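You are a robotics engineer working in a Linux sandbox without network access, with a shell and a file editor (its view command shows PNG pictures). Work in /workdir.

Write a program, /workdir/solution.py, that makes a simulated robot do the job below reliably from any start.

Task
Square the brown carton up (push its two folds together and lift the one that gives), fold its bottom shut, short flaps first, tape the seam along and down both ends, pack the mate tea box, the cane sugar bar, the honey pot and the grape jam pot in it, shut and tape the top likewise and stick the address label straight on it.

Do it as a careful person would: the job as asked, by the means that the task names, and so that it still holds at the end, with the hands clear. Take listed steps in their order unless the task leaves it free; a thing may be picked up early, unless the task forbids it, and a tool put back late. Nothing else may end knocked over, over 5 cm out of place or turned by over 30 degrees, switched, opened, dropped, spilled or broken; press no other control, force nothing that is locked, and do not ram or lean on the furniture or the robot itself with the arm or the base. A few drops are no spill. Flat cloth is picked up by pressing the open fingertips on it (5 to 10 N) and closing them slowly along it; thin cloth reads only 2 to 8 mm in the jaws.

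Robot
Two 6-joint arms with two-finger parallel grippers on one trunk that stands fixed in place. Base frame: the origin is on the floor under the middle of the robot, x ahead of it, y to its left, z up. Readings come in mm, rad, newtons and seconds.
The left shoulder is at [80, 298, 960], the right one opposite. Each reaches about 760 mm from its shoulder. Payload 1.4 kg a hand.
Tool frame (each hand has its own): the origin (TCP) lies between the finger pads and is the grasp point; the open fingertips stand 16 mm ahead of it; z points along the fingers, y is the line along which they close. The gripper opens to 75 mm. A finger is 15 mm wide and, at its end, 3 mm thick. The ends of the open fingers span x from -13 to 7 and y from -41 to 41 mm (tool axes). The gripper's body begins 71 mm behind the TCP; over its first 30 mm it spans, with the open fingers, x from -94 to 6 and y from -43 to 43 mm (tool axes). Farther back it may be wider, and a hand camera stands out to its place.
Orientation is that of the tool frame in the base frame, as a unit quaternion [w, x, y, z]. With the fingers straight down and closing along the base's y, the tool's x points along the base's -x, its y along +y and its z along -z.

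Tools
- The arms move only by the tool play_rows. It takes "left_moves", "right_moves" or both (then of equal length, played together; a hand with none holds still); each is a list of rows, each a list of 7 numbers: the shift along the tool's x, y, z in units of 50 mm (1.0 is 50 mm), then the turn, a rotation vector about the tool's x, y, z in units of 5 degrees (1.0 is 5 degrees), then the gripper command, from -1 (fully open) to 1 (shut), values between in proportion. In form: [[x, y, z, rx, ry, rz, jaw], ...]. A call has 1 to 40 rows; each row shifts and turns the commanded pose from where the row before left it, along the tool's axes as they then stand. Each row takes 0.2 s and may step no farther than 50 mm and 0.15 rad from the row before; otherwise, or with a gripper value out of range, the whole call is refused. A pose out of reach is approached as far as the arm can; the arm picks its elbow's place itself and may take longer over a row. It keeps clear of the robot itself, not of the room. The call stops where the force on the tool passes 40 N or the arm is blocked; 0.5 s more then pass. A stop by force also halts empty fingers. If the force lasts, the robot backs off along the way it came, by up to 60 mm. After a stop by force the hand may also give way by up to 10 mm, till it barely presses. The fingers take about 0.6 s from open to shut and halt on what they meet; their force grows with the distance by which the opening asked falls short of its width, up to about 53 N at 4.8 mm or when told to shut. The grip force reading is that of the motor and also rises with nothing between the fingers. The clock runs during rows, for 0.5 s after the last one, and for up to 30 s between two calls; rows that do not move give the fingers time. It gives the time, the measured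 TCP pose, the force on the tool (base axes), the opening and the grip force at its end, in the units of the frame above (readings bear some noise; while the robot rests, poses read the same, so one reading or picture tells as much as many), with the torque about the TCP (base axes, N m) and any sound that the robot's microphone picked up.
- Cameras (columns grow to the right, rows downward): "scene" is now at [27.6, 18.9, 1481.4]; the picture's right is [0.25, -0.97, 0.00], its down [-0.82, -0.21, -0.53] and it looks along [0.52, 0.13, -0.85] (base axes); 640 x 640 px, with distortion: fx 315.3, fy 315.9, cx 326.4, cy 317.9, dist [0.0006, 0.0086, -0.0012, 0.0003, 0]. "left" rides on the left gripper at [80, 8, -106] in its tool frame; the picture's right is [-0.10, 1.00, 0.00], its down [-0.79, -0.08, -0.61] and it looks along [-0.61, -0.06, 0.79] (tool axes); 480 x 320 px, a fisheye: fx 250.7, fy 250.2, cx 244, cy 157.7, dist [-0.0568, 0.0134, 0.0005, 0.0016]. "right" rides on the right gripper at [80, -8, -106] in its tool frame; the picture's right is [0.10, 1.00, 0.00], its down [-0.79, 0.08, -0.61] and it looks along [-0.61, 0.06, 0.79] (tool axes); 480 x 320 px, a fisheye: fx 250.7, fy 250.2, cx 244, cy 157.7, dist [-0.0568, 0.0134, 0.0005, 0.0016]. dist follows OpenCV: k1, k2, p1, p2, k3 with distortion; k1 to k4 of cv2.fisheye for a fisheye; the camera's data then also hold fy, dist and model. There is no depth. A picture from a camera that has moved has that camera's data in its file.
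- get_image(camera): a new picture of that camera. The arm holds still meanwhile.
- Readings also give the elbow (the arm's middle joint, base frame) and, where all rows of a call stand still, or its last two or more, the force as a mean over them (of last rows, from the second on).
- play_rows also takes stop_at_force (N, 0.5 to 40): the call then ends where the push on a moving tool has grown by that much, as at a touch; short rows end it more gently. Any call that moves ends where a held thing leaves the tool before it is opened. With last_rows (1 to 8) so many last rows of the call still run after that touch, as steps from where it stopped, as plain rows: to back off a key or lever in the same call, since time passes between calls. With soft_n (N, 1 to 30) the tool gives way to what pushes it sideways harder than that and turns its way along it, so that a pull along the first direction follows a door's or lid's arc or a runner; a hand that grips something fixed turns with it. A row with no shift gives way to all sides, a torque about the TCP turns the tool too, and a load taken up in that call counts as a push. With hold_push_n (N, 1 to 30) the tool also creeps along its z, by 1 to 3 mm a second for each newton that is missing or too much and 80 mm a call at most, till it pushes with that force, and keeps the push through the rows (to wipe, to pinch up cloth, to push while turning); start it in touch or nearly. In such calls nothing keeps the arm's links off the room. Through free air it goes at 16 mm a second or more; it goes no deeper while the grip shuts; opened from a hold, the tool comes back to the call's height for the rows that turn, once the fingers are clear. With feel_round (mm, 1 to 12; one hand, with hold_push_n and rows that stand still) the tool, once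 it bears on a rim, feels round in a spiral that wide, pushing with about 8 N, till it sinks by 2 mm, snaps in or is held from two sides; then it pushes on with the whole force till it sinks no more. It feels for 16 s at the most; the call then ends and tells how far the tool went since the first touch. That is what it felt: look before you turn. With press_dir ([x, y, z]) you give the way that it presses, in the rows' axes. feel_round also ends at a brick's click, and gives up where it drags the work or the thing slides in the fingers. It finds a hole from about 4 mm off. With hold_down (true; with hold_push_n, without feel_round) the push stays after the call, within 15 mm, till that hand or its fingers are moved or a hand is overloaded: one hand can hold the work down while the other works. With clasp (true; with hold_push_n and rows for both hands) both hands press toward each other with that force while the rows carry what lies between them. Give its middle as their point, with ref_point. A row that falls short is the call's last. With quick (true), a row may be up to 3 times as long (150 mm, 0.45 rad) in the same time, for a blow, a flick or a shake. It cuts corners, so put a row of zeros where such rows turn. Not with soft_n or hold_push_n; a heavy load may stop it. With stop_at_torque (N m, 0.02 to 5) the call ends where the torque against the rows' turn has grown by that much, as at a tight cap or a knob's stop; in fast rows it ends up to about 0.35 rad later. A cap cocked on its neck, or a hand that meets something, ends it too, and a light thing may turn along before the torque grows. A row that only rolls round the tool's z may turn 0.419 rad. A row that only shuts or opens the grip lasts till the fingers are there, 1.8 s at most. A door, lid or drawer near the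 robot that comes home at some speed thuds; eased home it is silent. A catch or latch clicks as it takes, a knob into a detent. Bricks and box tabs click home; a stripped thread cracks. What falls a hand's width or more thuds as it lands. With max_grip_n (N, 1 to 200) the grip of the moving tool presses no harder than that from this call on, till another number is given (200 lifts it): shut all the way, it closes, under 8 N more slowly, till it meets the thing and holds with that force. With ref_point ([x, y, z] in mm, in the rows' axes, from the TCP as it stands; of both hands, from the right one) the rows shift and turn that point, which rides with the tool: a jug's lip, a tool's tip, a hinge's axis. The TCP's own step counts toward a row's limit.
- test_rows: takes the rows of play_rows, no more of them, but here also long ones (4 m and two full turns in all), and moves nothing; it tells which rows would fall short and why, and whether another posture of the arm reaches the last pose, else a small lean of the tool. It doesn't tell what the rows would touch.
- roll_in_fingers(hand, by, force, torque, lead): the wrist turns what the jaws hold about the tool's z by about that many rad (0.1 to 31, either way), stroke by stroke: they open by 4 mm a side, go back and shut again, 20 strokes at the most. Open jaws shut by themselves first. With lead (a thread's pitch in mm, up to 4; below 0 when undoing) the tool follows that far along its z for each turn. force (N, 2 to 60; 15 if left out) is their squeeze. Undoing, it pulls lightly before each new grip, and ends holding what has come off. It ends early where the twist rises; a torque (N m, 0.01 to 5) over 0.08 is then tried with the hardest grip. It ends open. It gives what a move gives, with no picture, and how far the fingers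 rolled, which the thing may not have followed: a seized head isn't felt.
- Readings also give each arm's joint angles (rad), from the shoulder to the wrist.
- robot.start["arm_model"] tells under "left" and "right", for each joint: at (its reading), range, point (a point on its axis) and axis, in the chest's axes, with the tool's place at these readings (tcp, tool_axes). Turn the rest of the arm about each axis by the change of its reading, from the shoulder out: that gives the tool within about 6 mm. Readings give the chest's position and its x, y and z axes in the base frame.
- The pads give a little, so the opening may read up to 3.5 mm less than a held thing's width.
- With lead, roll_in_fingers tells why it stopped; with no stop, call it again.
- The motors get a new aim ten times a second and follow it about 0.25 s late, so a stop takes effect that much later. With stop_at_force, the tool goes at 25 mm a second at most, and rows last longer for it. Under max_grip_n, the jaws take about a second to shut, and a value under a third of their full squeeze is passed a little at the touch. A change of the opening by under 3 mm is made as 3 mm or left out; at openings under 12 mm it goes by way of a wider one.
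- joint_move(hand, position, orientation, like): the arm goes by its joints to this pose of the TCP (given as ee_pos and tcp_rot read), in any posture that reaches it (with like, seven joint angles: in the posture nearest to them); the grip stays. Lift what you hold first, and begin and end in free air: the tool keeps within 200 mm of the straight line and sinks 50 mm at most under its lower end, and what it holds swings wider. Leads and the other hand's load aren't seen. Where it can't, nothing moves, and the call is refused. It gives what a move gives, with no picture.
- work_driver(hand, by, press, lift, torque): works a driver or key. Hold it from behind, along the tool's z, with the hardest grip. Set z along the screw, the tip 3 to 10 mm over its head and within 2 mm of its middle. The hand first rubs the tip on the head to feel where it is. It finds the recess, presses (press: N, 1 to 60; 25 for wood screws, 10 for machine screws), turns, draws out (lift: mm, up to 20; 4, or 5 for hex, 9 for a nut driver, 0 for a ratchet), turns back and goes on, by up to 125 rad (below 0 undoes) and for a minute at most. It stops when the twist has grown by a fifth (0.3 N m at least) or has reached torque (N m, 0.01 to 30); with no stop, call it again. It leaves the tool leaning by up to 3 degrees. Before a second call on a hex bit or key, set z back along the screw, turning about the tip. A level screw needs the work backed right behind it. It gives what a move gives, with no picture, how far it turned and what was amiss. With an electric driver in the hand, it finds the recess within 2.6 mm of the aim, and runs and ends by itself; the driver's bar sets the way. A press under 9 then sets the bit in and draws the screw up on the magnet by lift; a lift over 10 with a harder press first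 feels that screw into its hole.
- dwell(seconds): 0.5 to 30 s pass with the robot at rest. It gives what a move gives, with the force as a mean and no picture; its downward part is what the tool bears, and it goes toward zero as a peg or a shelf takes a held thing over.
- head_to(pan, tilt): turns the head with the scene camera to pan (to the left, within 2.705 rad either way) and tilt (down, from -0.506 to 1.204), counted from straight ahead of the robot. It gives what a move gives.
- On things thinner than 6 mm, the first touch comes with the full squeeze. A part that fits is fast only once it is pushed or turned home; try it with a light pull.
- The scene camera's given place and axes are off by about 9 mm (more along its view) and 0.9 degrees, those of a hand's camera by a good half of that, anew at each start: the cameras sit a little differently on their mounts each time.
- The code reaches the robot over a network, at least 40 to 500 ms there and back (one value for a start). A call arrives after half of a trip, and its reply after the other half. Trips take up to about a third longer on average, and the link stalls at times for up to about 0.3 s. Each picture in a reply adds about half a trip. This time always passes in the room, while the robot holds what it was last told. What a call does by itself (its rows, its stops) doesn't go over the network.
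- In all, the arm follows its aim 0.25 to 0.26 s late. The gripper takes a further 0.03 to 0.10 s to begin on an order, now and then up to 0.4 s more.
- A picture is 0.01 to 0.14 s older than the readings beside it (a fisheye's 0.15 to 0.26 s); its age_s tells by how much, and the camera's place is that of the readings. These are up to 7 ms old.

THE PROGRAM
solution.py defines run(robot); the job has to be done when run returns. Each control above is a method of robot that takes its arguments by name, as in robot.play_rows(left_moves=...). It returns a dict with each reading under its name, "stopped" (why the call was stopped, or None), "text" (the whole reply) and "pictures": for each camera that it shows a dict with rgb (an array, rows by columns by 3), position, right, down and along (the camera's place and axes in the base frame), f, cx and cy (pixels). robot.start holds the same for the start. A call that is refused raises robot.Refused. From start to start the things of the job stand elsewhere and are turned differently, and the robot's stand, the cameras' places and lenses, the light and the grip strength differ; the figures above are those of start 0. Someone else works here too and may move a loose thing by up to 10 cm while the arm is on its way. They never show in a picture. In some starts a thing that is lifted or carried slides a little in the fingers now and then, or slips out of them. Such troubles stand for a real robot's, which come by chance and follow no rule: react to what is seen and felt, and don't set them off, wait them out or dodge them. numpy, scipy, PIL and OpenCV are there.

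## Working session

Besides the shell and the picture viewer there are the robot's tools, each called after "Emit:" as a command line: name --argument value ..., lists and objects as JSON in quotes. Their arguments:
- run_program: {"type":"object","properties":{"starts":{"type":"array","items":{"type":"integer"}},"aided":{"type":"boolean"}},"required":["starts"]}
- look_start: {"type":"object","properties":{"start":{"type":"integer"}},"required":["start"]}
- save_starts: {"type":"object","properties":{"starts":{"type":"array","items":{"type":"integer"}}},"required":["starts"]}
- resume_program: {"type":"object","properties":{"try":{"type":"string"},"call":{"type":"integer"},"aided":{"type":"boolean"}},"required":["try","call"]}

Start 0 reads:
time_s: 0.0
left_ee_pos: [279.1, 274.0, 992.3]
left_tcp_rot: [-0.012, 0.0, 1.0, -0.003]
left_ft_force: [0.5, 0.9, 0.1]
left_torque: [-0.01, 0.0, -0.01]
left_gripper_width: 74.9
left_grasp_force: 0.1
left_joint angles: [0.093, -0.009, 0.0, 1.791, 1.384, 1.562, 0.093]
left_elbow: [77.1, 298.0, 1224.0]
right_ee_pos: [268.9, -34.0, 954.8]
right_tcp_rot: [-0.005, -0.009, 1.0, -0.011]
right_ft_force: [-0.4, -0.3, 0.0]
right_torque: [0.03, -0.01, 0.04]
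right_gripper_width: 74.9
right_grasp_force: 0.1
right_joint angles: [0.817, 0.393, 0.0, 1.454, 1.316, 1.58, 0.799]
right_elbow: [143.2, -212.0, 1203.9]
chest position: [-0.0, 0.0, 959.9]
chest axes: [[1.0, -0.0002, 0.0], [0.0002, 1.0, 0.0], [0.0, 0.0, 1.0]]
head pan, tilt: [0.251, 1.007]
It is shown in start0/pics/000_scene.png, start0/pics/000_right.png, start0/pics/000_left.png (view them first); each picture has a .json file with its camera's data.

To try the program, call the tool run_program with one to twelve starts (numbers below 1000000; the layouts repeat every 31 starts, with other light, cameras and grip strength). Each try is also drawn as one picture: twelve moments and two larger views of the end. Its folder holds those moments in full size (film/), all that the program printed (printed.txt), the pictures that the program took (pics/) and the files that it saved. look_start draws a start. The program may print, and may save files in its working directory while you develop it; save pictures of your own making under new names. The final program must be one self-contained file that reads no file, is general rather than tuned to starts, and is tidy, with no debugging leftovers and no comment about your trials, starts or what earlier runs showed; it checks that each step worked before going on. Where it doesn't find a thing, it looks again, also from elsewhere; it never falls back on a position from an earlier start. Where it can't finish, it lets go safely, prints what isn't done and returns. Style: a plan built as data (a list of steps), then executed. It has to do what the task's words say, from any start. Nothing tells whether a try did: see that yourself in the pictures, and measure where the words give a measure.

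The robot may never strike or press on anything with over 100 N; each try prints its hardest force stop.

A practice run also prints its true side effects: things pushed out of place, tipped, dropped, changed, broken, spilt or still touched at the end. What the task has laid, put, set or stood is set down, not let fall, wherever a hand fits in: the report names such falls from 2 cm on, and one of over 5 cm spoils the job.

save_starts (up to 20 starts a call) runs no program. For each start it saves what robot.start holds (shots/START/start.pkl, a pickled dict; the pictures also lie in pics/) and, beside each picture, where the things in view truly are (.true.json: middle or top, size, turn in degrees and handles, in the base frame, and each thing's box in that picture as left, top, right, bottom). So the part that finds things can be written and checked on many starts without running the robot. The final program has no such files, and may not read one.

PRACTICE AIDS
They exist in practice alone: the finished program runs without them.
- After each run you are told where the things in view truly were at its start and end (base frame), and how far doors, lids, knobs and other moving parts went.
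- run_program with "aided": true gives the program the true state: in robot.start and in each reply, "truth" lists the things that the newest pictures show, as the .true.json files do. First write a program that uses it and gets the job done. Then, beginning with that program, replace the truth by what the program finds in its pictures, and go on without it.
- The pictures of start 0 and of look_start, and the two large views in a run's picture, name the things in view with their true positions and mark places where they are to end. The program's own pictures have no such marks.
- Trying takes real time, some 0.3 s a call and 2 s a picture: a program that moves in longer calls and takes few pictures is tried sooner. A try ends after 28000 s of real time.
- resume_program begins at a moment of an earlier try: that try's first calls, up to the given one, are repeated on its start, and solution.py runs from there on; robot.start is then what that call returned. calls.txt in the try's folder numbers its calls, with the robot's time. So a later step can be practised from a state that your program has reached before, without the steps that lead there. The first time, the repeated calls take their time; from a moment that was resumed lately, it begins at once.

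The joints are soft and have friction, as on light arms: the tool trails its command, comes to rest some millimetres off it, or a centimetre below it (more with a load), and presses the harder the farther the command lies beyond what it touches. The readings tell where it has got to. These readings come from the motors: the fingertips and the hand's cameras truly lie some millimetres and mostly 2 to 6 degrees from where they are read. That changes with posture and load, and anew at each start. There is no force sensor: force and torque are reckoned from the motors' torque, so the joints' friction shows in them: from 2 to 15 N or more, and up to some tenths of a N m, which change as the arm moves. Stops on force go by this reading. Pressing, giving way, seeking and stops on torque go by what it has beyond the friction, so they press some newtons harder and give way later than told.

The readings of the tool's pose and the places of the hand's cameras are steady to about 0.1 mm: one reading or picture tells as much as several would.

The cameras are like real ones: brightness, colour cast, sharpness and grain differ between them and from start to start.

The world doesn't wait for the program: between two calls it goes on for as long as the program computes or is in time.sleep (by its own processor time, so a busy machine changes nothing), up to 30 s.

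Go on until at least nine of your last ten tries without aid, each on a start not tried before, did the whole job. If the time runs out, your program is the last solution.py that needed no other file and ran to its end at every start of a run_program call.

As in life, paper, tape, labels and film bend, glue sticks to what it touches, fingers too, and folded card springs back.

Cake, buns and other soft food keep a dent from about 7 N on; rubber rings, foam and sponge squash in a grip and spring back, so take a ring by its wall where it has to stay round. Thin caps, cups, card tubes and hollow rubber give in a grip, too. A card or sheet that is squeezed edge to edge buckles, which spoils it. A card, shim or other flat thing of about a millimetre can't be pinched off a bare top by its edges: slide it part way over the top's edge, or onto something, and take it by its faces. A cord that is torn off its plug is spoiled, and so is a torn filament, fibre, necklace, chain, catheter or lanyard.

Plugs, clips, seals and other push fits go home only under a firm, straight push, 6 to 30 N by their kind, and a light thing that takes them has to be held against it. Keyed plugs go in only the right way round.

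```bash
cd /workdir; ls -laR . | head -50; nproc; free -g; python3 -V
```

```text
.:
total 16
drwxr-xr-x  4 agent agent 4096 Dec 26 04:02 .
drwxr-xr-x 22 root  root  4096 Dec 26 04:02 ..
drwxr-xr-x  2 agent agent 4096 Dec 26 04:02 pics
drwxr-xr-x  3 agent agent 4096 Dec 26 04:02 start0

./pics:
total 8
drwxr-xr-x 2 agent agent 4096 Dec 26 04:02 .
drwxr-xr-x 4 agent agent 4096 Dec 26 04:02 ..

./start0:
total 12
drwxr-xr-x 3 agent agent 4096 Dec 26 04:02 .
drwxr-xr-x 4 agent agent 4096 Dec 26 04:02 ..
drwxr-xr-x 2 agent agent 4096 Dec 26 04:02 pics

./start0/pics:
total 1164
drwxr-xr-x 2 agent agent   4096 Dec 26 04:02 .
drwxr-xr-x 3 agent agent   4096 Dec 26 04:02 ..
-rw-r--r-- 1 agent agent    273 Jan  1  1970 000_left.json
-rw-r--r-- 1 agent agent 265399 Jan  1  1970 000_left.png
-rw-r--r-- 1 agent agent    273 Jan  1  1970 000_right.json
-rw-r--r-- 1 agent agent 264334 Jan  1  1970 000_right.png
-rw-r--r-- 1 agent agent    271 Jan  1  1970 000_scene.json
-rw-r--r-- 1 agent agent 636144 Jan  1  1970 000_scene.png
2
               total        used        free      shared  buff/cache   available
Mem:               3           0           3           0           0           3
Swap:              0           0           0
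Python 3.13.15
```

View /workdir/start0/pics/000_scene.png

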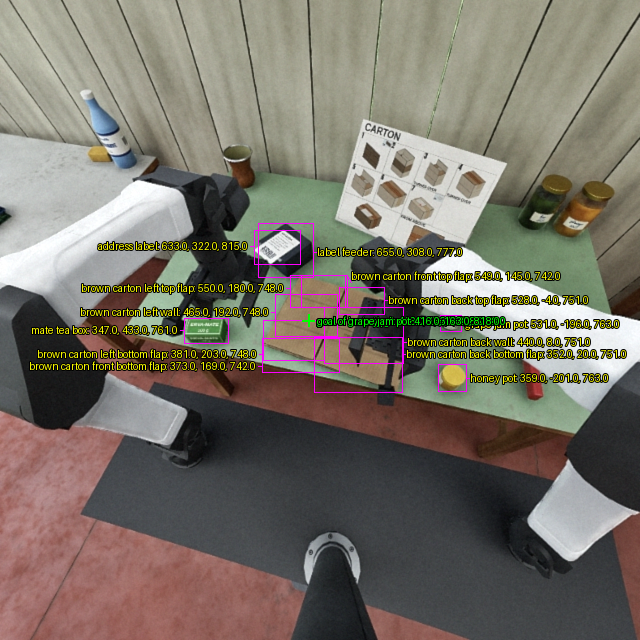

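View /workdir/start0/pics/000_right.png

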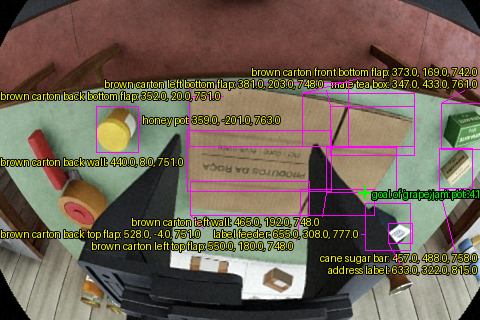

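View /workdir/start0/pics/000_left.png

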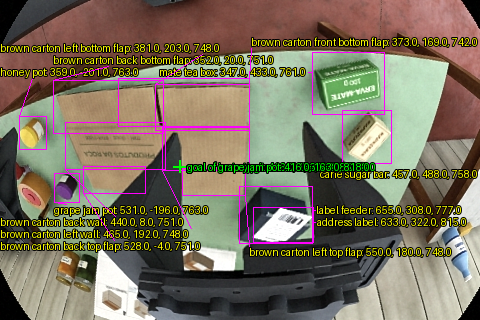

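Emit:
save_starts --starts '[0,1,2,3,4,5,6,7,8,9,10,11,12,13,14,15,16,17,18,19]'

```text
shots/0: start.pkl, pics/000_scene.true.json, pics/000_right.true.json, pics/000_left.true.json
shots/1: start.pkl, pics/000_scene.true.json, pics/000_right.true.json, pics/000_left.true.json
shots/2: start.pkl, pics/000_scene.true.json, pics/000_right.true.json, pics/000_left.true.json
shots/3: start.pkl, pics/000_scene.true.json, pics/000_right.true.json, pics/000_left.true.json
shots/4: start.pkl, pics/000_scene.true.json, pics/000_right.true.json, pics/000_left.true.json
shots/5: start.pkl, pics/000_scene.true.json, pics/000_right.true.json, pics/000_left.true.json
shots/6: start.pkl, pics/000_scene.true.json, pics/000_right.true.json, pics/000_left.true.json
shots/7: start.pkl, pics/000_scene.true.json, pics/000_right.true.json, pics/000_left.true.json
shots/8: start.pkl, pics/000_scene.true.json, pics/000_right.true.json, pics/000_left.true.json
shots/9: start.pkl, pics/000_scene.true.json, pics/000_right.true.json, pics/000_left.true.json
shots/10: start.pkl, pics/000_scene.true.json, pics/000_right.true.json, pics/000_left.true.json
shots/11: start.pkl, pics/000_scene.true.json, pics/000_right.true.json, pics/000_left.true.json
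shots/12: start.pkl, pics/000_scene.true.json, pics/000_right.true.json, pics/000_left.true.json
shots/13: start.pkl, pics/000_scene.true.json, pics/000_right.true.json, pics/000_left.true.json
shots/14: start.pkl, pics/000_scene.true.json, pics/000_right.true.json, pics/000_left.true.json
shots/15: start.pkl, pics/000_scene.true.json, pics/000_right.true.json, pics/000_left.true.json
shots/16: start.pkl, pics/000_scene.true.json, pics/000_right.true.json, pics/000_left.true.json
shots/17: start.pkl, pics/000_scene.true.json, pics/000_right.true.json, pics/000_left.true.json
shots/18: start.pkl, pics/000_scene.true.json, pics/000_right.true.json, pics/000_left.true.json
shots/19: start.pkl, pics/000_scene.true.json, pics/000_right.true.json, pics/000_left.true.json
```

```bash
cd /workdir; cat start0/pics/*.json; pip list 2>/dev/null
```

```text
{"position": [201.5, 282.4, 1100.2], "right": [0.0975, 0.9952, -0.0086], "down": [0.8023, -0.0734, 0.5924], "along": [0.589, -0.0647, -0.8055], "f": 250.7, "cx": 244.0, "cy": 157.7, "fy": 250.2, "dist": [-0.0568, 0.0134, 0.0005, 0.0016], "model": "fisheye", "age_s": 0.226}{"position": [190.5, -40.8, 1062.5], "right": [-0.1153, 0.9931, -0.0211], "down": [0.7922, 0.1048, 0.6013], "along": [0.5993, 0.0526, -0.7988], "f": 250.7, "cx": 244.0, "cy": 157.7, "fy": 250.2, "dist": [-0.0568, 0.0134, 0.0005, 0.0016], "model": "fisheye", "age_s": 0.212}{"position": [27.6, 18.9, 1481.4], "right": [0.2493, -0.9684, 0.0], "down": [-0.8188, -0.2108, -0.534], "along": [0.5172, 0.1331, -0.8455], "f": 315.3, "cx": 326.4, "cy": 317.9, "fy": 315.9, "dist": [0.0006, 0.0086, -0.0012, 0.0003, 0], "model": "radial", "age_s": 0.036}
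```

```bash
cd /workdir; cat shots/0/pics/000_scene.true.json; echo; python3 -c "
import pickle
s=pickle.load(open('shots/0/start.pkl','rb'))
for k,v in s.items():
    if k=='pictures':
        for c,p in v.items(): print(c,{a:(b if a!='rgb' else b.shape) for a,b in p.items()})
    else: print(k,':',v)
"
```

```text
{"time_s": 0.0, "things": [{"name": "mate tea box", "centre": [347.0, 433.0, 761.0], "size": [95.0, 52.0, 42.0], "yaw": -77.0, "tilt": 0, "foot_top_z": [740.0, 782.0], "box": [184, 318, 228, 343]}, {"name": "brown carton inside", "top": [416.0, 163.0, 818.0], "size": [208.0, 138.0], "yaw": -98.0}, {"name": "cane sugar bar", "centre": [457.0, 488.0, 758.0], "size": [80.0, 48.0, 36.0], "yaw": -33.0, "tilt": 0, "foot_top_z": [740.0, 776.0]}, {"name": "honey pot", "centre": [359.0, -201.0, 763.0], "size": [52.0, 52.0, 46.0], "yaw": 124.0, "tilt": 0, "foot_top_z": [740.0, 786.0], "box": [438, 364, 466, 391]}, {"name": "grape jam pot", "centre": [531.0, -196.0, 763.0], "size": [52.0, 52.0, 46.0], "yaw": -28.0, "tilt": 0, "foot_top_z": [740.0, 786.0], "box": [440, 315, 461, 331]}, {"name": "address label", "centre": [633.0, 322.0, 815.0], "size": [76.0, 114.0, 0.0], "yaw": -121.0, "tilt": 0, "foot_top_z": [814.0, 816.0], "box": [254, 230, 300, 264]}, {"name": "brown carton back bottom flap", "centre": [352.0, 20.0, 751.0], "handles": [[318.0, -11.0, 751.0]], "moves": "turns", "axis": [-0.14, -0.99, 0.0], "pivot": [390.0, 15.0, 751.0], "now": 0.0, "shut_open": [90.0, 0.0], "box": [314, 337, 402, 392]}, {"name": "brown carton back wall", "centre": [440.0, 8.0, 751.0], "moves": "turns", "axis": [-0.99, 0.14, 0.0], "pivot": [425.0, -101.0, 749.0], "now": 178.0, "shut_open": [90.0, 0.0], "box": [324, 307, 403, 363]}, {"name": "brown carton left bottom flap", "centre":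 [381.0, 203.0, 748.0], "handles": [[348.0, 183.0, 749.0]], "moves": "turns", "axis": [-0.14, -0.99, 0.03], "pivot": [419.0, 198.0, 748.0], "now": 0.0, "shut_open": [90.0, 0.0], "box": [263, 320, 324, 360]}, {"name": "brown carton front bottom flap", "centre": [373.0, 169.0, 742.0], "handles": [[348.0, 208.0, 742.0]], "moves": "turns", "axis": [0.14, 0.99, 0.0], "pivot": [410.0, 164.0, 742.0], "now": 0.0, "shut_open": [90.0, 0.0], "box": [262, 338, 339, 372]}, {"name": "brown carton left wall", "centre": [465.0, 192.0, 748.0], "moves": "turns", "axis": [-0.99, 0.14, 0.0], "pivot": [455.0, 117.0, 749.0], "now": 2.0, "shut_open": [90.0, 0.0], "box": [275, 294, 337, 336]}, {"name": "brown carton back top flap", "centre": [528.0, -4.0, 751.0], "handles": [[558.0, -8.0, 751.0]], "moves": "turns", "axis": [0.14, 0.99, 0.0], "pivot": [490.0, 2.0, 751.0], "now": 0.0, "shut_open": [90.0, 0.0], "box": [339, 287, 384, 314]}, {"name": "brown carton left top flap", "centre": [550.0, 180.0, 748.0], "handles": [[579.0, 176.0, 748.0]], "moves": "turns", "axis": [0.14, 0.99, -0.03], "pivot": [512.0, 185.0, 748.0], "now": 0.0, "shut_open": [90.0, 0.0], "box": [290, 275, 345, 307]}, {"name": "brown carton front top flap", "centre": [549.0, 145.0, 742.0], "handles": [[578.0, 141.0, 742.0]], "moves": "turns", "axis": [-0.14, -0.99, 0.0], "pivot": [511.0, 150.0, 742.0], "now": 0.0, "shut_open": [90.0, 0.0], "box": [301, 275, 347, 307]}, {"name": "label feeder", "centre": [655.0, 308.0, 777.0], "size": [120.0, 118.0, 75.0], "yaw": -121.0, "tilt": 0, "foot_top_z": [740.0, 815.0], "box": [258, 223, 313, 277]}]}
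stopped : None
text : time_s: 0.0
left_ee_pos: [279.1, 274.0, 992.3]
left_tcp_rot: [-0.012, 0.0, 1.0, -0.003]
left_ft_force: [0.5, 0.9, 0.1]
left_torque: [-0.01, 0.0, -0.01]
left_gripper_width: 74.9
left_grasp_force: 0.1
left_joint angles: [0.093, -0.009, 0.0, 1.791, 1.384, 1.562, 0.093]
left_elbow: [77.1, 298.0, 1224.0]
right_ee_pos: [268.9, -34.0, 954.8]
right_tcp_rot: [-0.005, -0.009, 1.0, -0.011]
right_ft_force: [-0.4, -0.3, 0.0]
right_torque: [0.03, -0.01, 0.04]
right_gripper_width: 74.9
right_grasp_force: 0.1
right_joint angles: [0.817, 0.393, 0.0, 1.454, 1.316, 1.58, 0.799]
right_elbow: [143.2, -212.0, 1203.9]
chest position: [-0.0, 0.0, 959.9]
chest axes: [[1.0, -0.0002, 0.0], [0.0002, 1.0, 0.0], [0.0, 0.0, 1.0]]
head pan, tilt: [0.251, 1.007]
time_s : 0.0
left_ee_pos : [279.1, 274.0, 992.3]
left_tcp_rot : [-0.012, 0.0, 1.0, -0.003]
left_ft_force : [0.5, 0.9, 0.1]
left_torque : [-0.01, 0.0, -0.01]
left_gripper_width : 74.9
left_grasp_force : 0.1
left_joint angles : [0.093, -0.009, 0.0, 1.791, 1.384, 1.562, 0.093]
left_elbow : [77.1, 298.0, 1224.0]
right_ee_pos : [268.9, -34.0, 954.8]
right_tcp_rot : [-0.005, -0.009, 1.0, -0.011]
right_ft_force : [-0.4, -0.3, 0.0]
right_torque : [0.03, -0.01, 0.04]
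right_gripper_width : 74.9
right_grasp_force : 0.1
right_joint angles : [0.817, 0.393, 0.0, 1.454, 1.316, 1.58, 0.799]
right_elbow : [143.2, -212.0, 1203.9]
chest position : [-0.0, 0.0, 959.9]
chest axes : [[1.0, -0.0002, 0.0], [0.0002, 1.0, 0.0], [0.0, 0.0, 1.0]]
head pan, tilt : [0.251, 1.007]
scene {'position': array([  27.6,   18.9, 1481.4]), 'right': array([ 0.2493, -0.9684,  0.    ]), 'down': array([-0.8188, -0.2108, -0.534 ]), 'along': array([ 0.5172,  0.1331, -0.8455]), 'f': 315.3, 'cx': 326.4, 'cy': 317.9, 'fy': 315.9, 'dist': array([ 0.0006,  0.0086, -0.0012,  0.0003,  0.    ]), 'model': 'radial', 'age_s': 0.036, 'rgb': (640, 640, 3)}
right {'position': array([ 190.5,  -40.8, 1062.5]), 'right': array([-0.1153,  0.9931, -0.0211]), 'down': array([0.7922, 0.1048, 0.6013]), 'along': array([ 0.5993,  0.0526, -0.7988]), 'f': 250.7, 'cx': 244.0, 'cy': 157.7, 'fy': 250.2, 'dist': array([-0.0568,  0.0134,  0.0005,  0.0016]), 'model': 'fisheye', 'age_s': 0.212, 'rgb': (320, 480, 3)}
left {'position': array([ 201.5,  282.4, 1100.2]), 'right': array([ 0.0975,  0.9952, -0.0086]), 'down': array([ 0.8023, -0.0734,  0.5924]), 'along': array([ 0.589 , -0.0647, -0.8055]), 'f': 250.7, 'cx': 244.0, 'cy': 157.7, 'fy': 250.2, 'dist': array([-0.0568,  0.0134,  0.0005,  0.0016]), 'model': 'fisheye', 'age_s': 0.226, 'rgb': (320, 480, 3)}
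arm_model : {'left': {'at': [0.09303, -0.00942, 0.0, 1.79071, 1.38352, 1.56259, 0.09285], 'range': [[-2.58309, 3.01942], [-1.53589, 2.05949], [0.0, 0.0], [0.03491, 3.05433], [-1.53589, 1.53589], [0.03491, 3.10669], [-2.05949, 2.05949]], 'point': [[60.0, 300.0, -40.9], [79.9, 298.1, 0.0], [79.9, 298.1, 0.0], [77.4, 298.3, 264.0], [328.4, 274.9, 271.5], [366.1, 271.4, 196.6], [325.9, 274.9, 162.2]], 'axis': [[0.0, 0.0, -1.0], [0.0929, 0.9957, 0.0], [0.0, 0.0, 0.0], [0.0929, 0.9957, 0.0], [0.0929, 0.9957, 0.0], [0.9954, -0.0929, -0.0231], [0.0238, 0.0061, 0.9997]], 'slides': [False, False, False, False, False, False, False], 'tcp': [278.8, 274.1, 32.3], 'tool_axes': [[-0.9997, 0.0003, 0.0238], [0.0001, 1.0, -0.0061], [-0.0238, -0.0061, -0.9997]]}, 'right': {'at': [0.81647, 0.39322, 0.0, 1.45456, 1.3165, 1.57935, 0.79884], 'range': [[-2.58309, 3.01942], [-1.53589, 2.05949], [0.0, 0.0], [0.03491, 3.05433], [-1.53589, 1.53589], [0.03491, 3.10669], [-2.05949, 2.05949]], 'point': [[60.0, -300.0, -40.9], [73.7, -285.4, 0.0], [73.7, -285.4, 0.0], [143.0, -211.7, 243.8], [315.6, -28.0, 234.5], [341.5, -0.5, 159.6], [314.1, -30.0, 125.2]], 'axis': [[0.0, 0.0, 1.0], [-0.7287, 0.6848, 0.0], [0.0, 0.0, 0.0], [-0.7287, 0.6848, 0.0], [-0.7287, 0.6848, 0.0], [-0.6846, -0.7285, 0.0229], [-0.0094, -0.0225, -0.9997]], 'slides': [False, False, False, False, False, False, False], 'tcp': [268.9, -33.8, -5.3], 'tool_axes': [[-0.9998, -0.0177, 0.0098], [-0.0179, 0.9996, -0.0223], [-0.0094, -0.0225, -0.9997]]}}
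```

Emit:
save_starts --starts '[20,21,22,23,24,25,26,27,28,29,30]'

```text
shots/20: start.pkl, pics/000_scene.true.json, pics/000_right.true.json, pics/000_left.true.json
shots/21: start.pkl, pics/000_scene.true.json, pics/000_right.true.json, pics/000_left.true.json
shots/22: start.pkl, pics/000_scene.true.json, pics/000_right.true.json, pics/000_left.true.json
shots/23: start.pkl, pics/000_scene.true.json, pics/000_right.true.json, pics/000_left.true.json
shots/24: start.pkl, pics/000_scene.true.json, pics/000_right.true.json, pics/000_left.true.json
shots/25: start.pkl, pics/000_scene.true.json, pics/000_right.true.json, pics/000_left.true.json
shots/26: start.pkl, pics/000_scene.true.json, pics/000_right.true.json, pics/000_left.true.json
shots/27: start.pkl, pics/000_scene.true.json, pics/000_right.true.json, pics/000_left.true.json
shots/28: start.pkl, pics/000_scene.true.json, pics/000_right.true.json, pics/000_left.true.json
shots/29: start.pkl, pics/000_scene.true.json, pics/000_right.true.json, pics/000_left.true.json
shots/30: start.pkl, pics/000_scene.true.json, pics/000_right.true.json, pics/000_left.true.json
```

```bash
cd /workdir; mkdir -p dev v; cat > dev/mont.py <<'EOF'
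import pickle,sys,numpy as np,cv2
from PIL import Image
def load(i): return pickle.load(open(f'/workdir/shots/{i}/start.pkl','rb'))
ims=[]
for i in range(31):
    s=load(i); im=s['pictures']['scene']['rgb'][90:450,80:600].copy()
    cv2.putText(im,str(i),(5,25),0,0.9,(255,255,0),2)
    ims.append(im)
while len(ims)%12: ims.append(ims[0]*0)
for k in range(0,len(ims),12):
    Image.fromarray(np.vstack([np.hstack(ims[k+r*3:k+r*3+3]) for r in range(4)])).save(f'/workdir/v/m{k//12}.png')
s=load(0)
Image.fromarray(s['pictures']['scene']['rgb'][110:270,320:520]).resize((1200,960),Image.LANCZOS).save('/workdir/v/sheet.png')
EOF
python3 dev/mont.py; python3 -c "import numpy,scipy,cv2,PIL;print(numpy.__version__,scipy.__version__,cv2.__version__,PIL.__version__)"; python3 -c "import matplotlib"; which gcc g++ cc
```

```text
2.3.5 1.16.1 4.12.0 12.3.0Traceback (most recent call last):
  File "<string>", line 1, in <module>
    import matplotlib
ModuleNotFoundError: No module named 'matplotlib'
which: no gcc in (/usr/local/sbin:/usr/local/bin:/usr/sbin:/usr/bin:/sbin:/bin)
which: no g++ in (/usr/local/sbin:/usr/local/bin:/usr/sbin:/usr/bin:/sbin:/bin)
which: no cc in (/usr/local/sbin:/usr/local/bin:/usr/sbin:/usr/bin:/sbin:/bin)
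```

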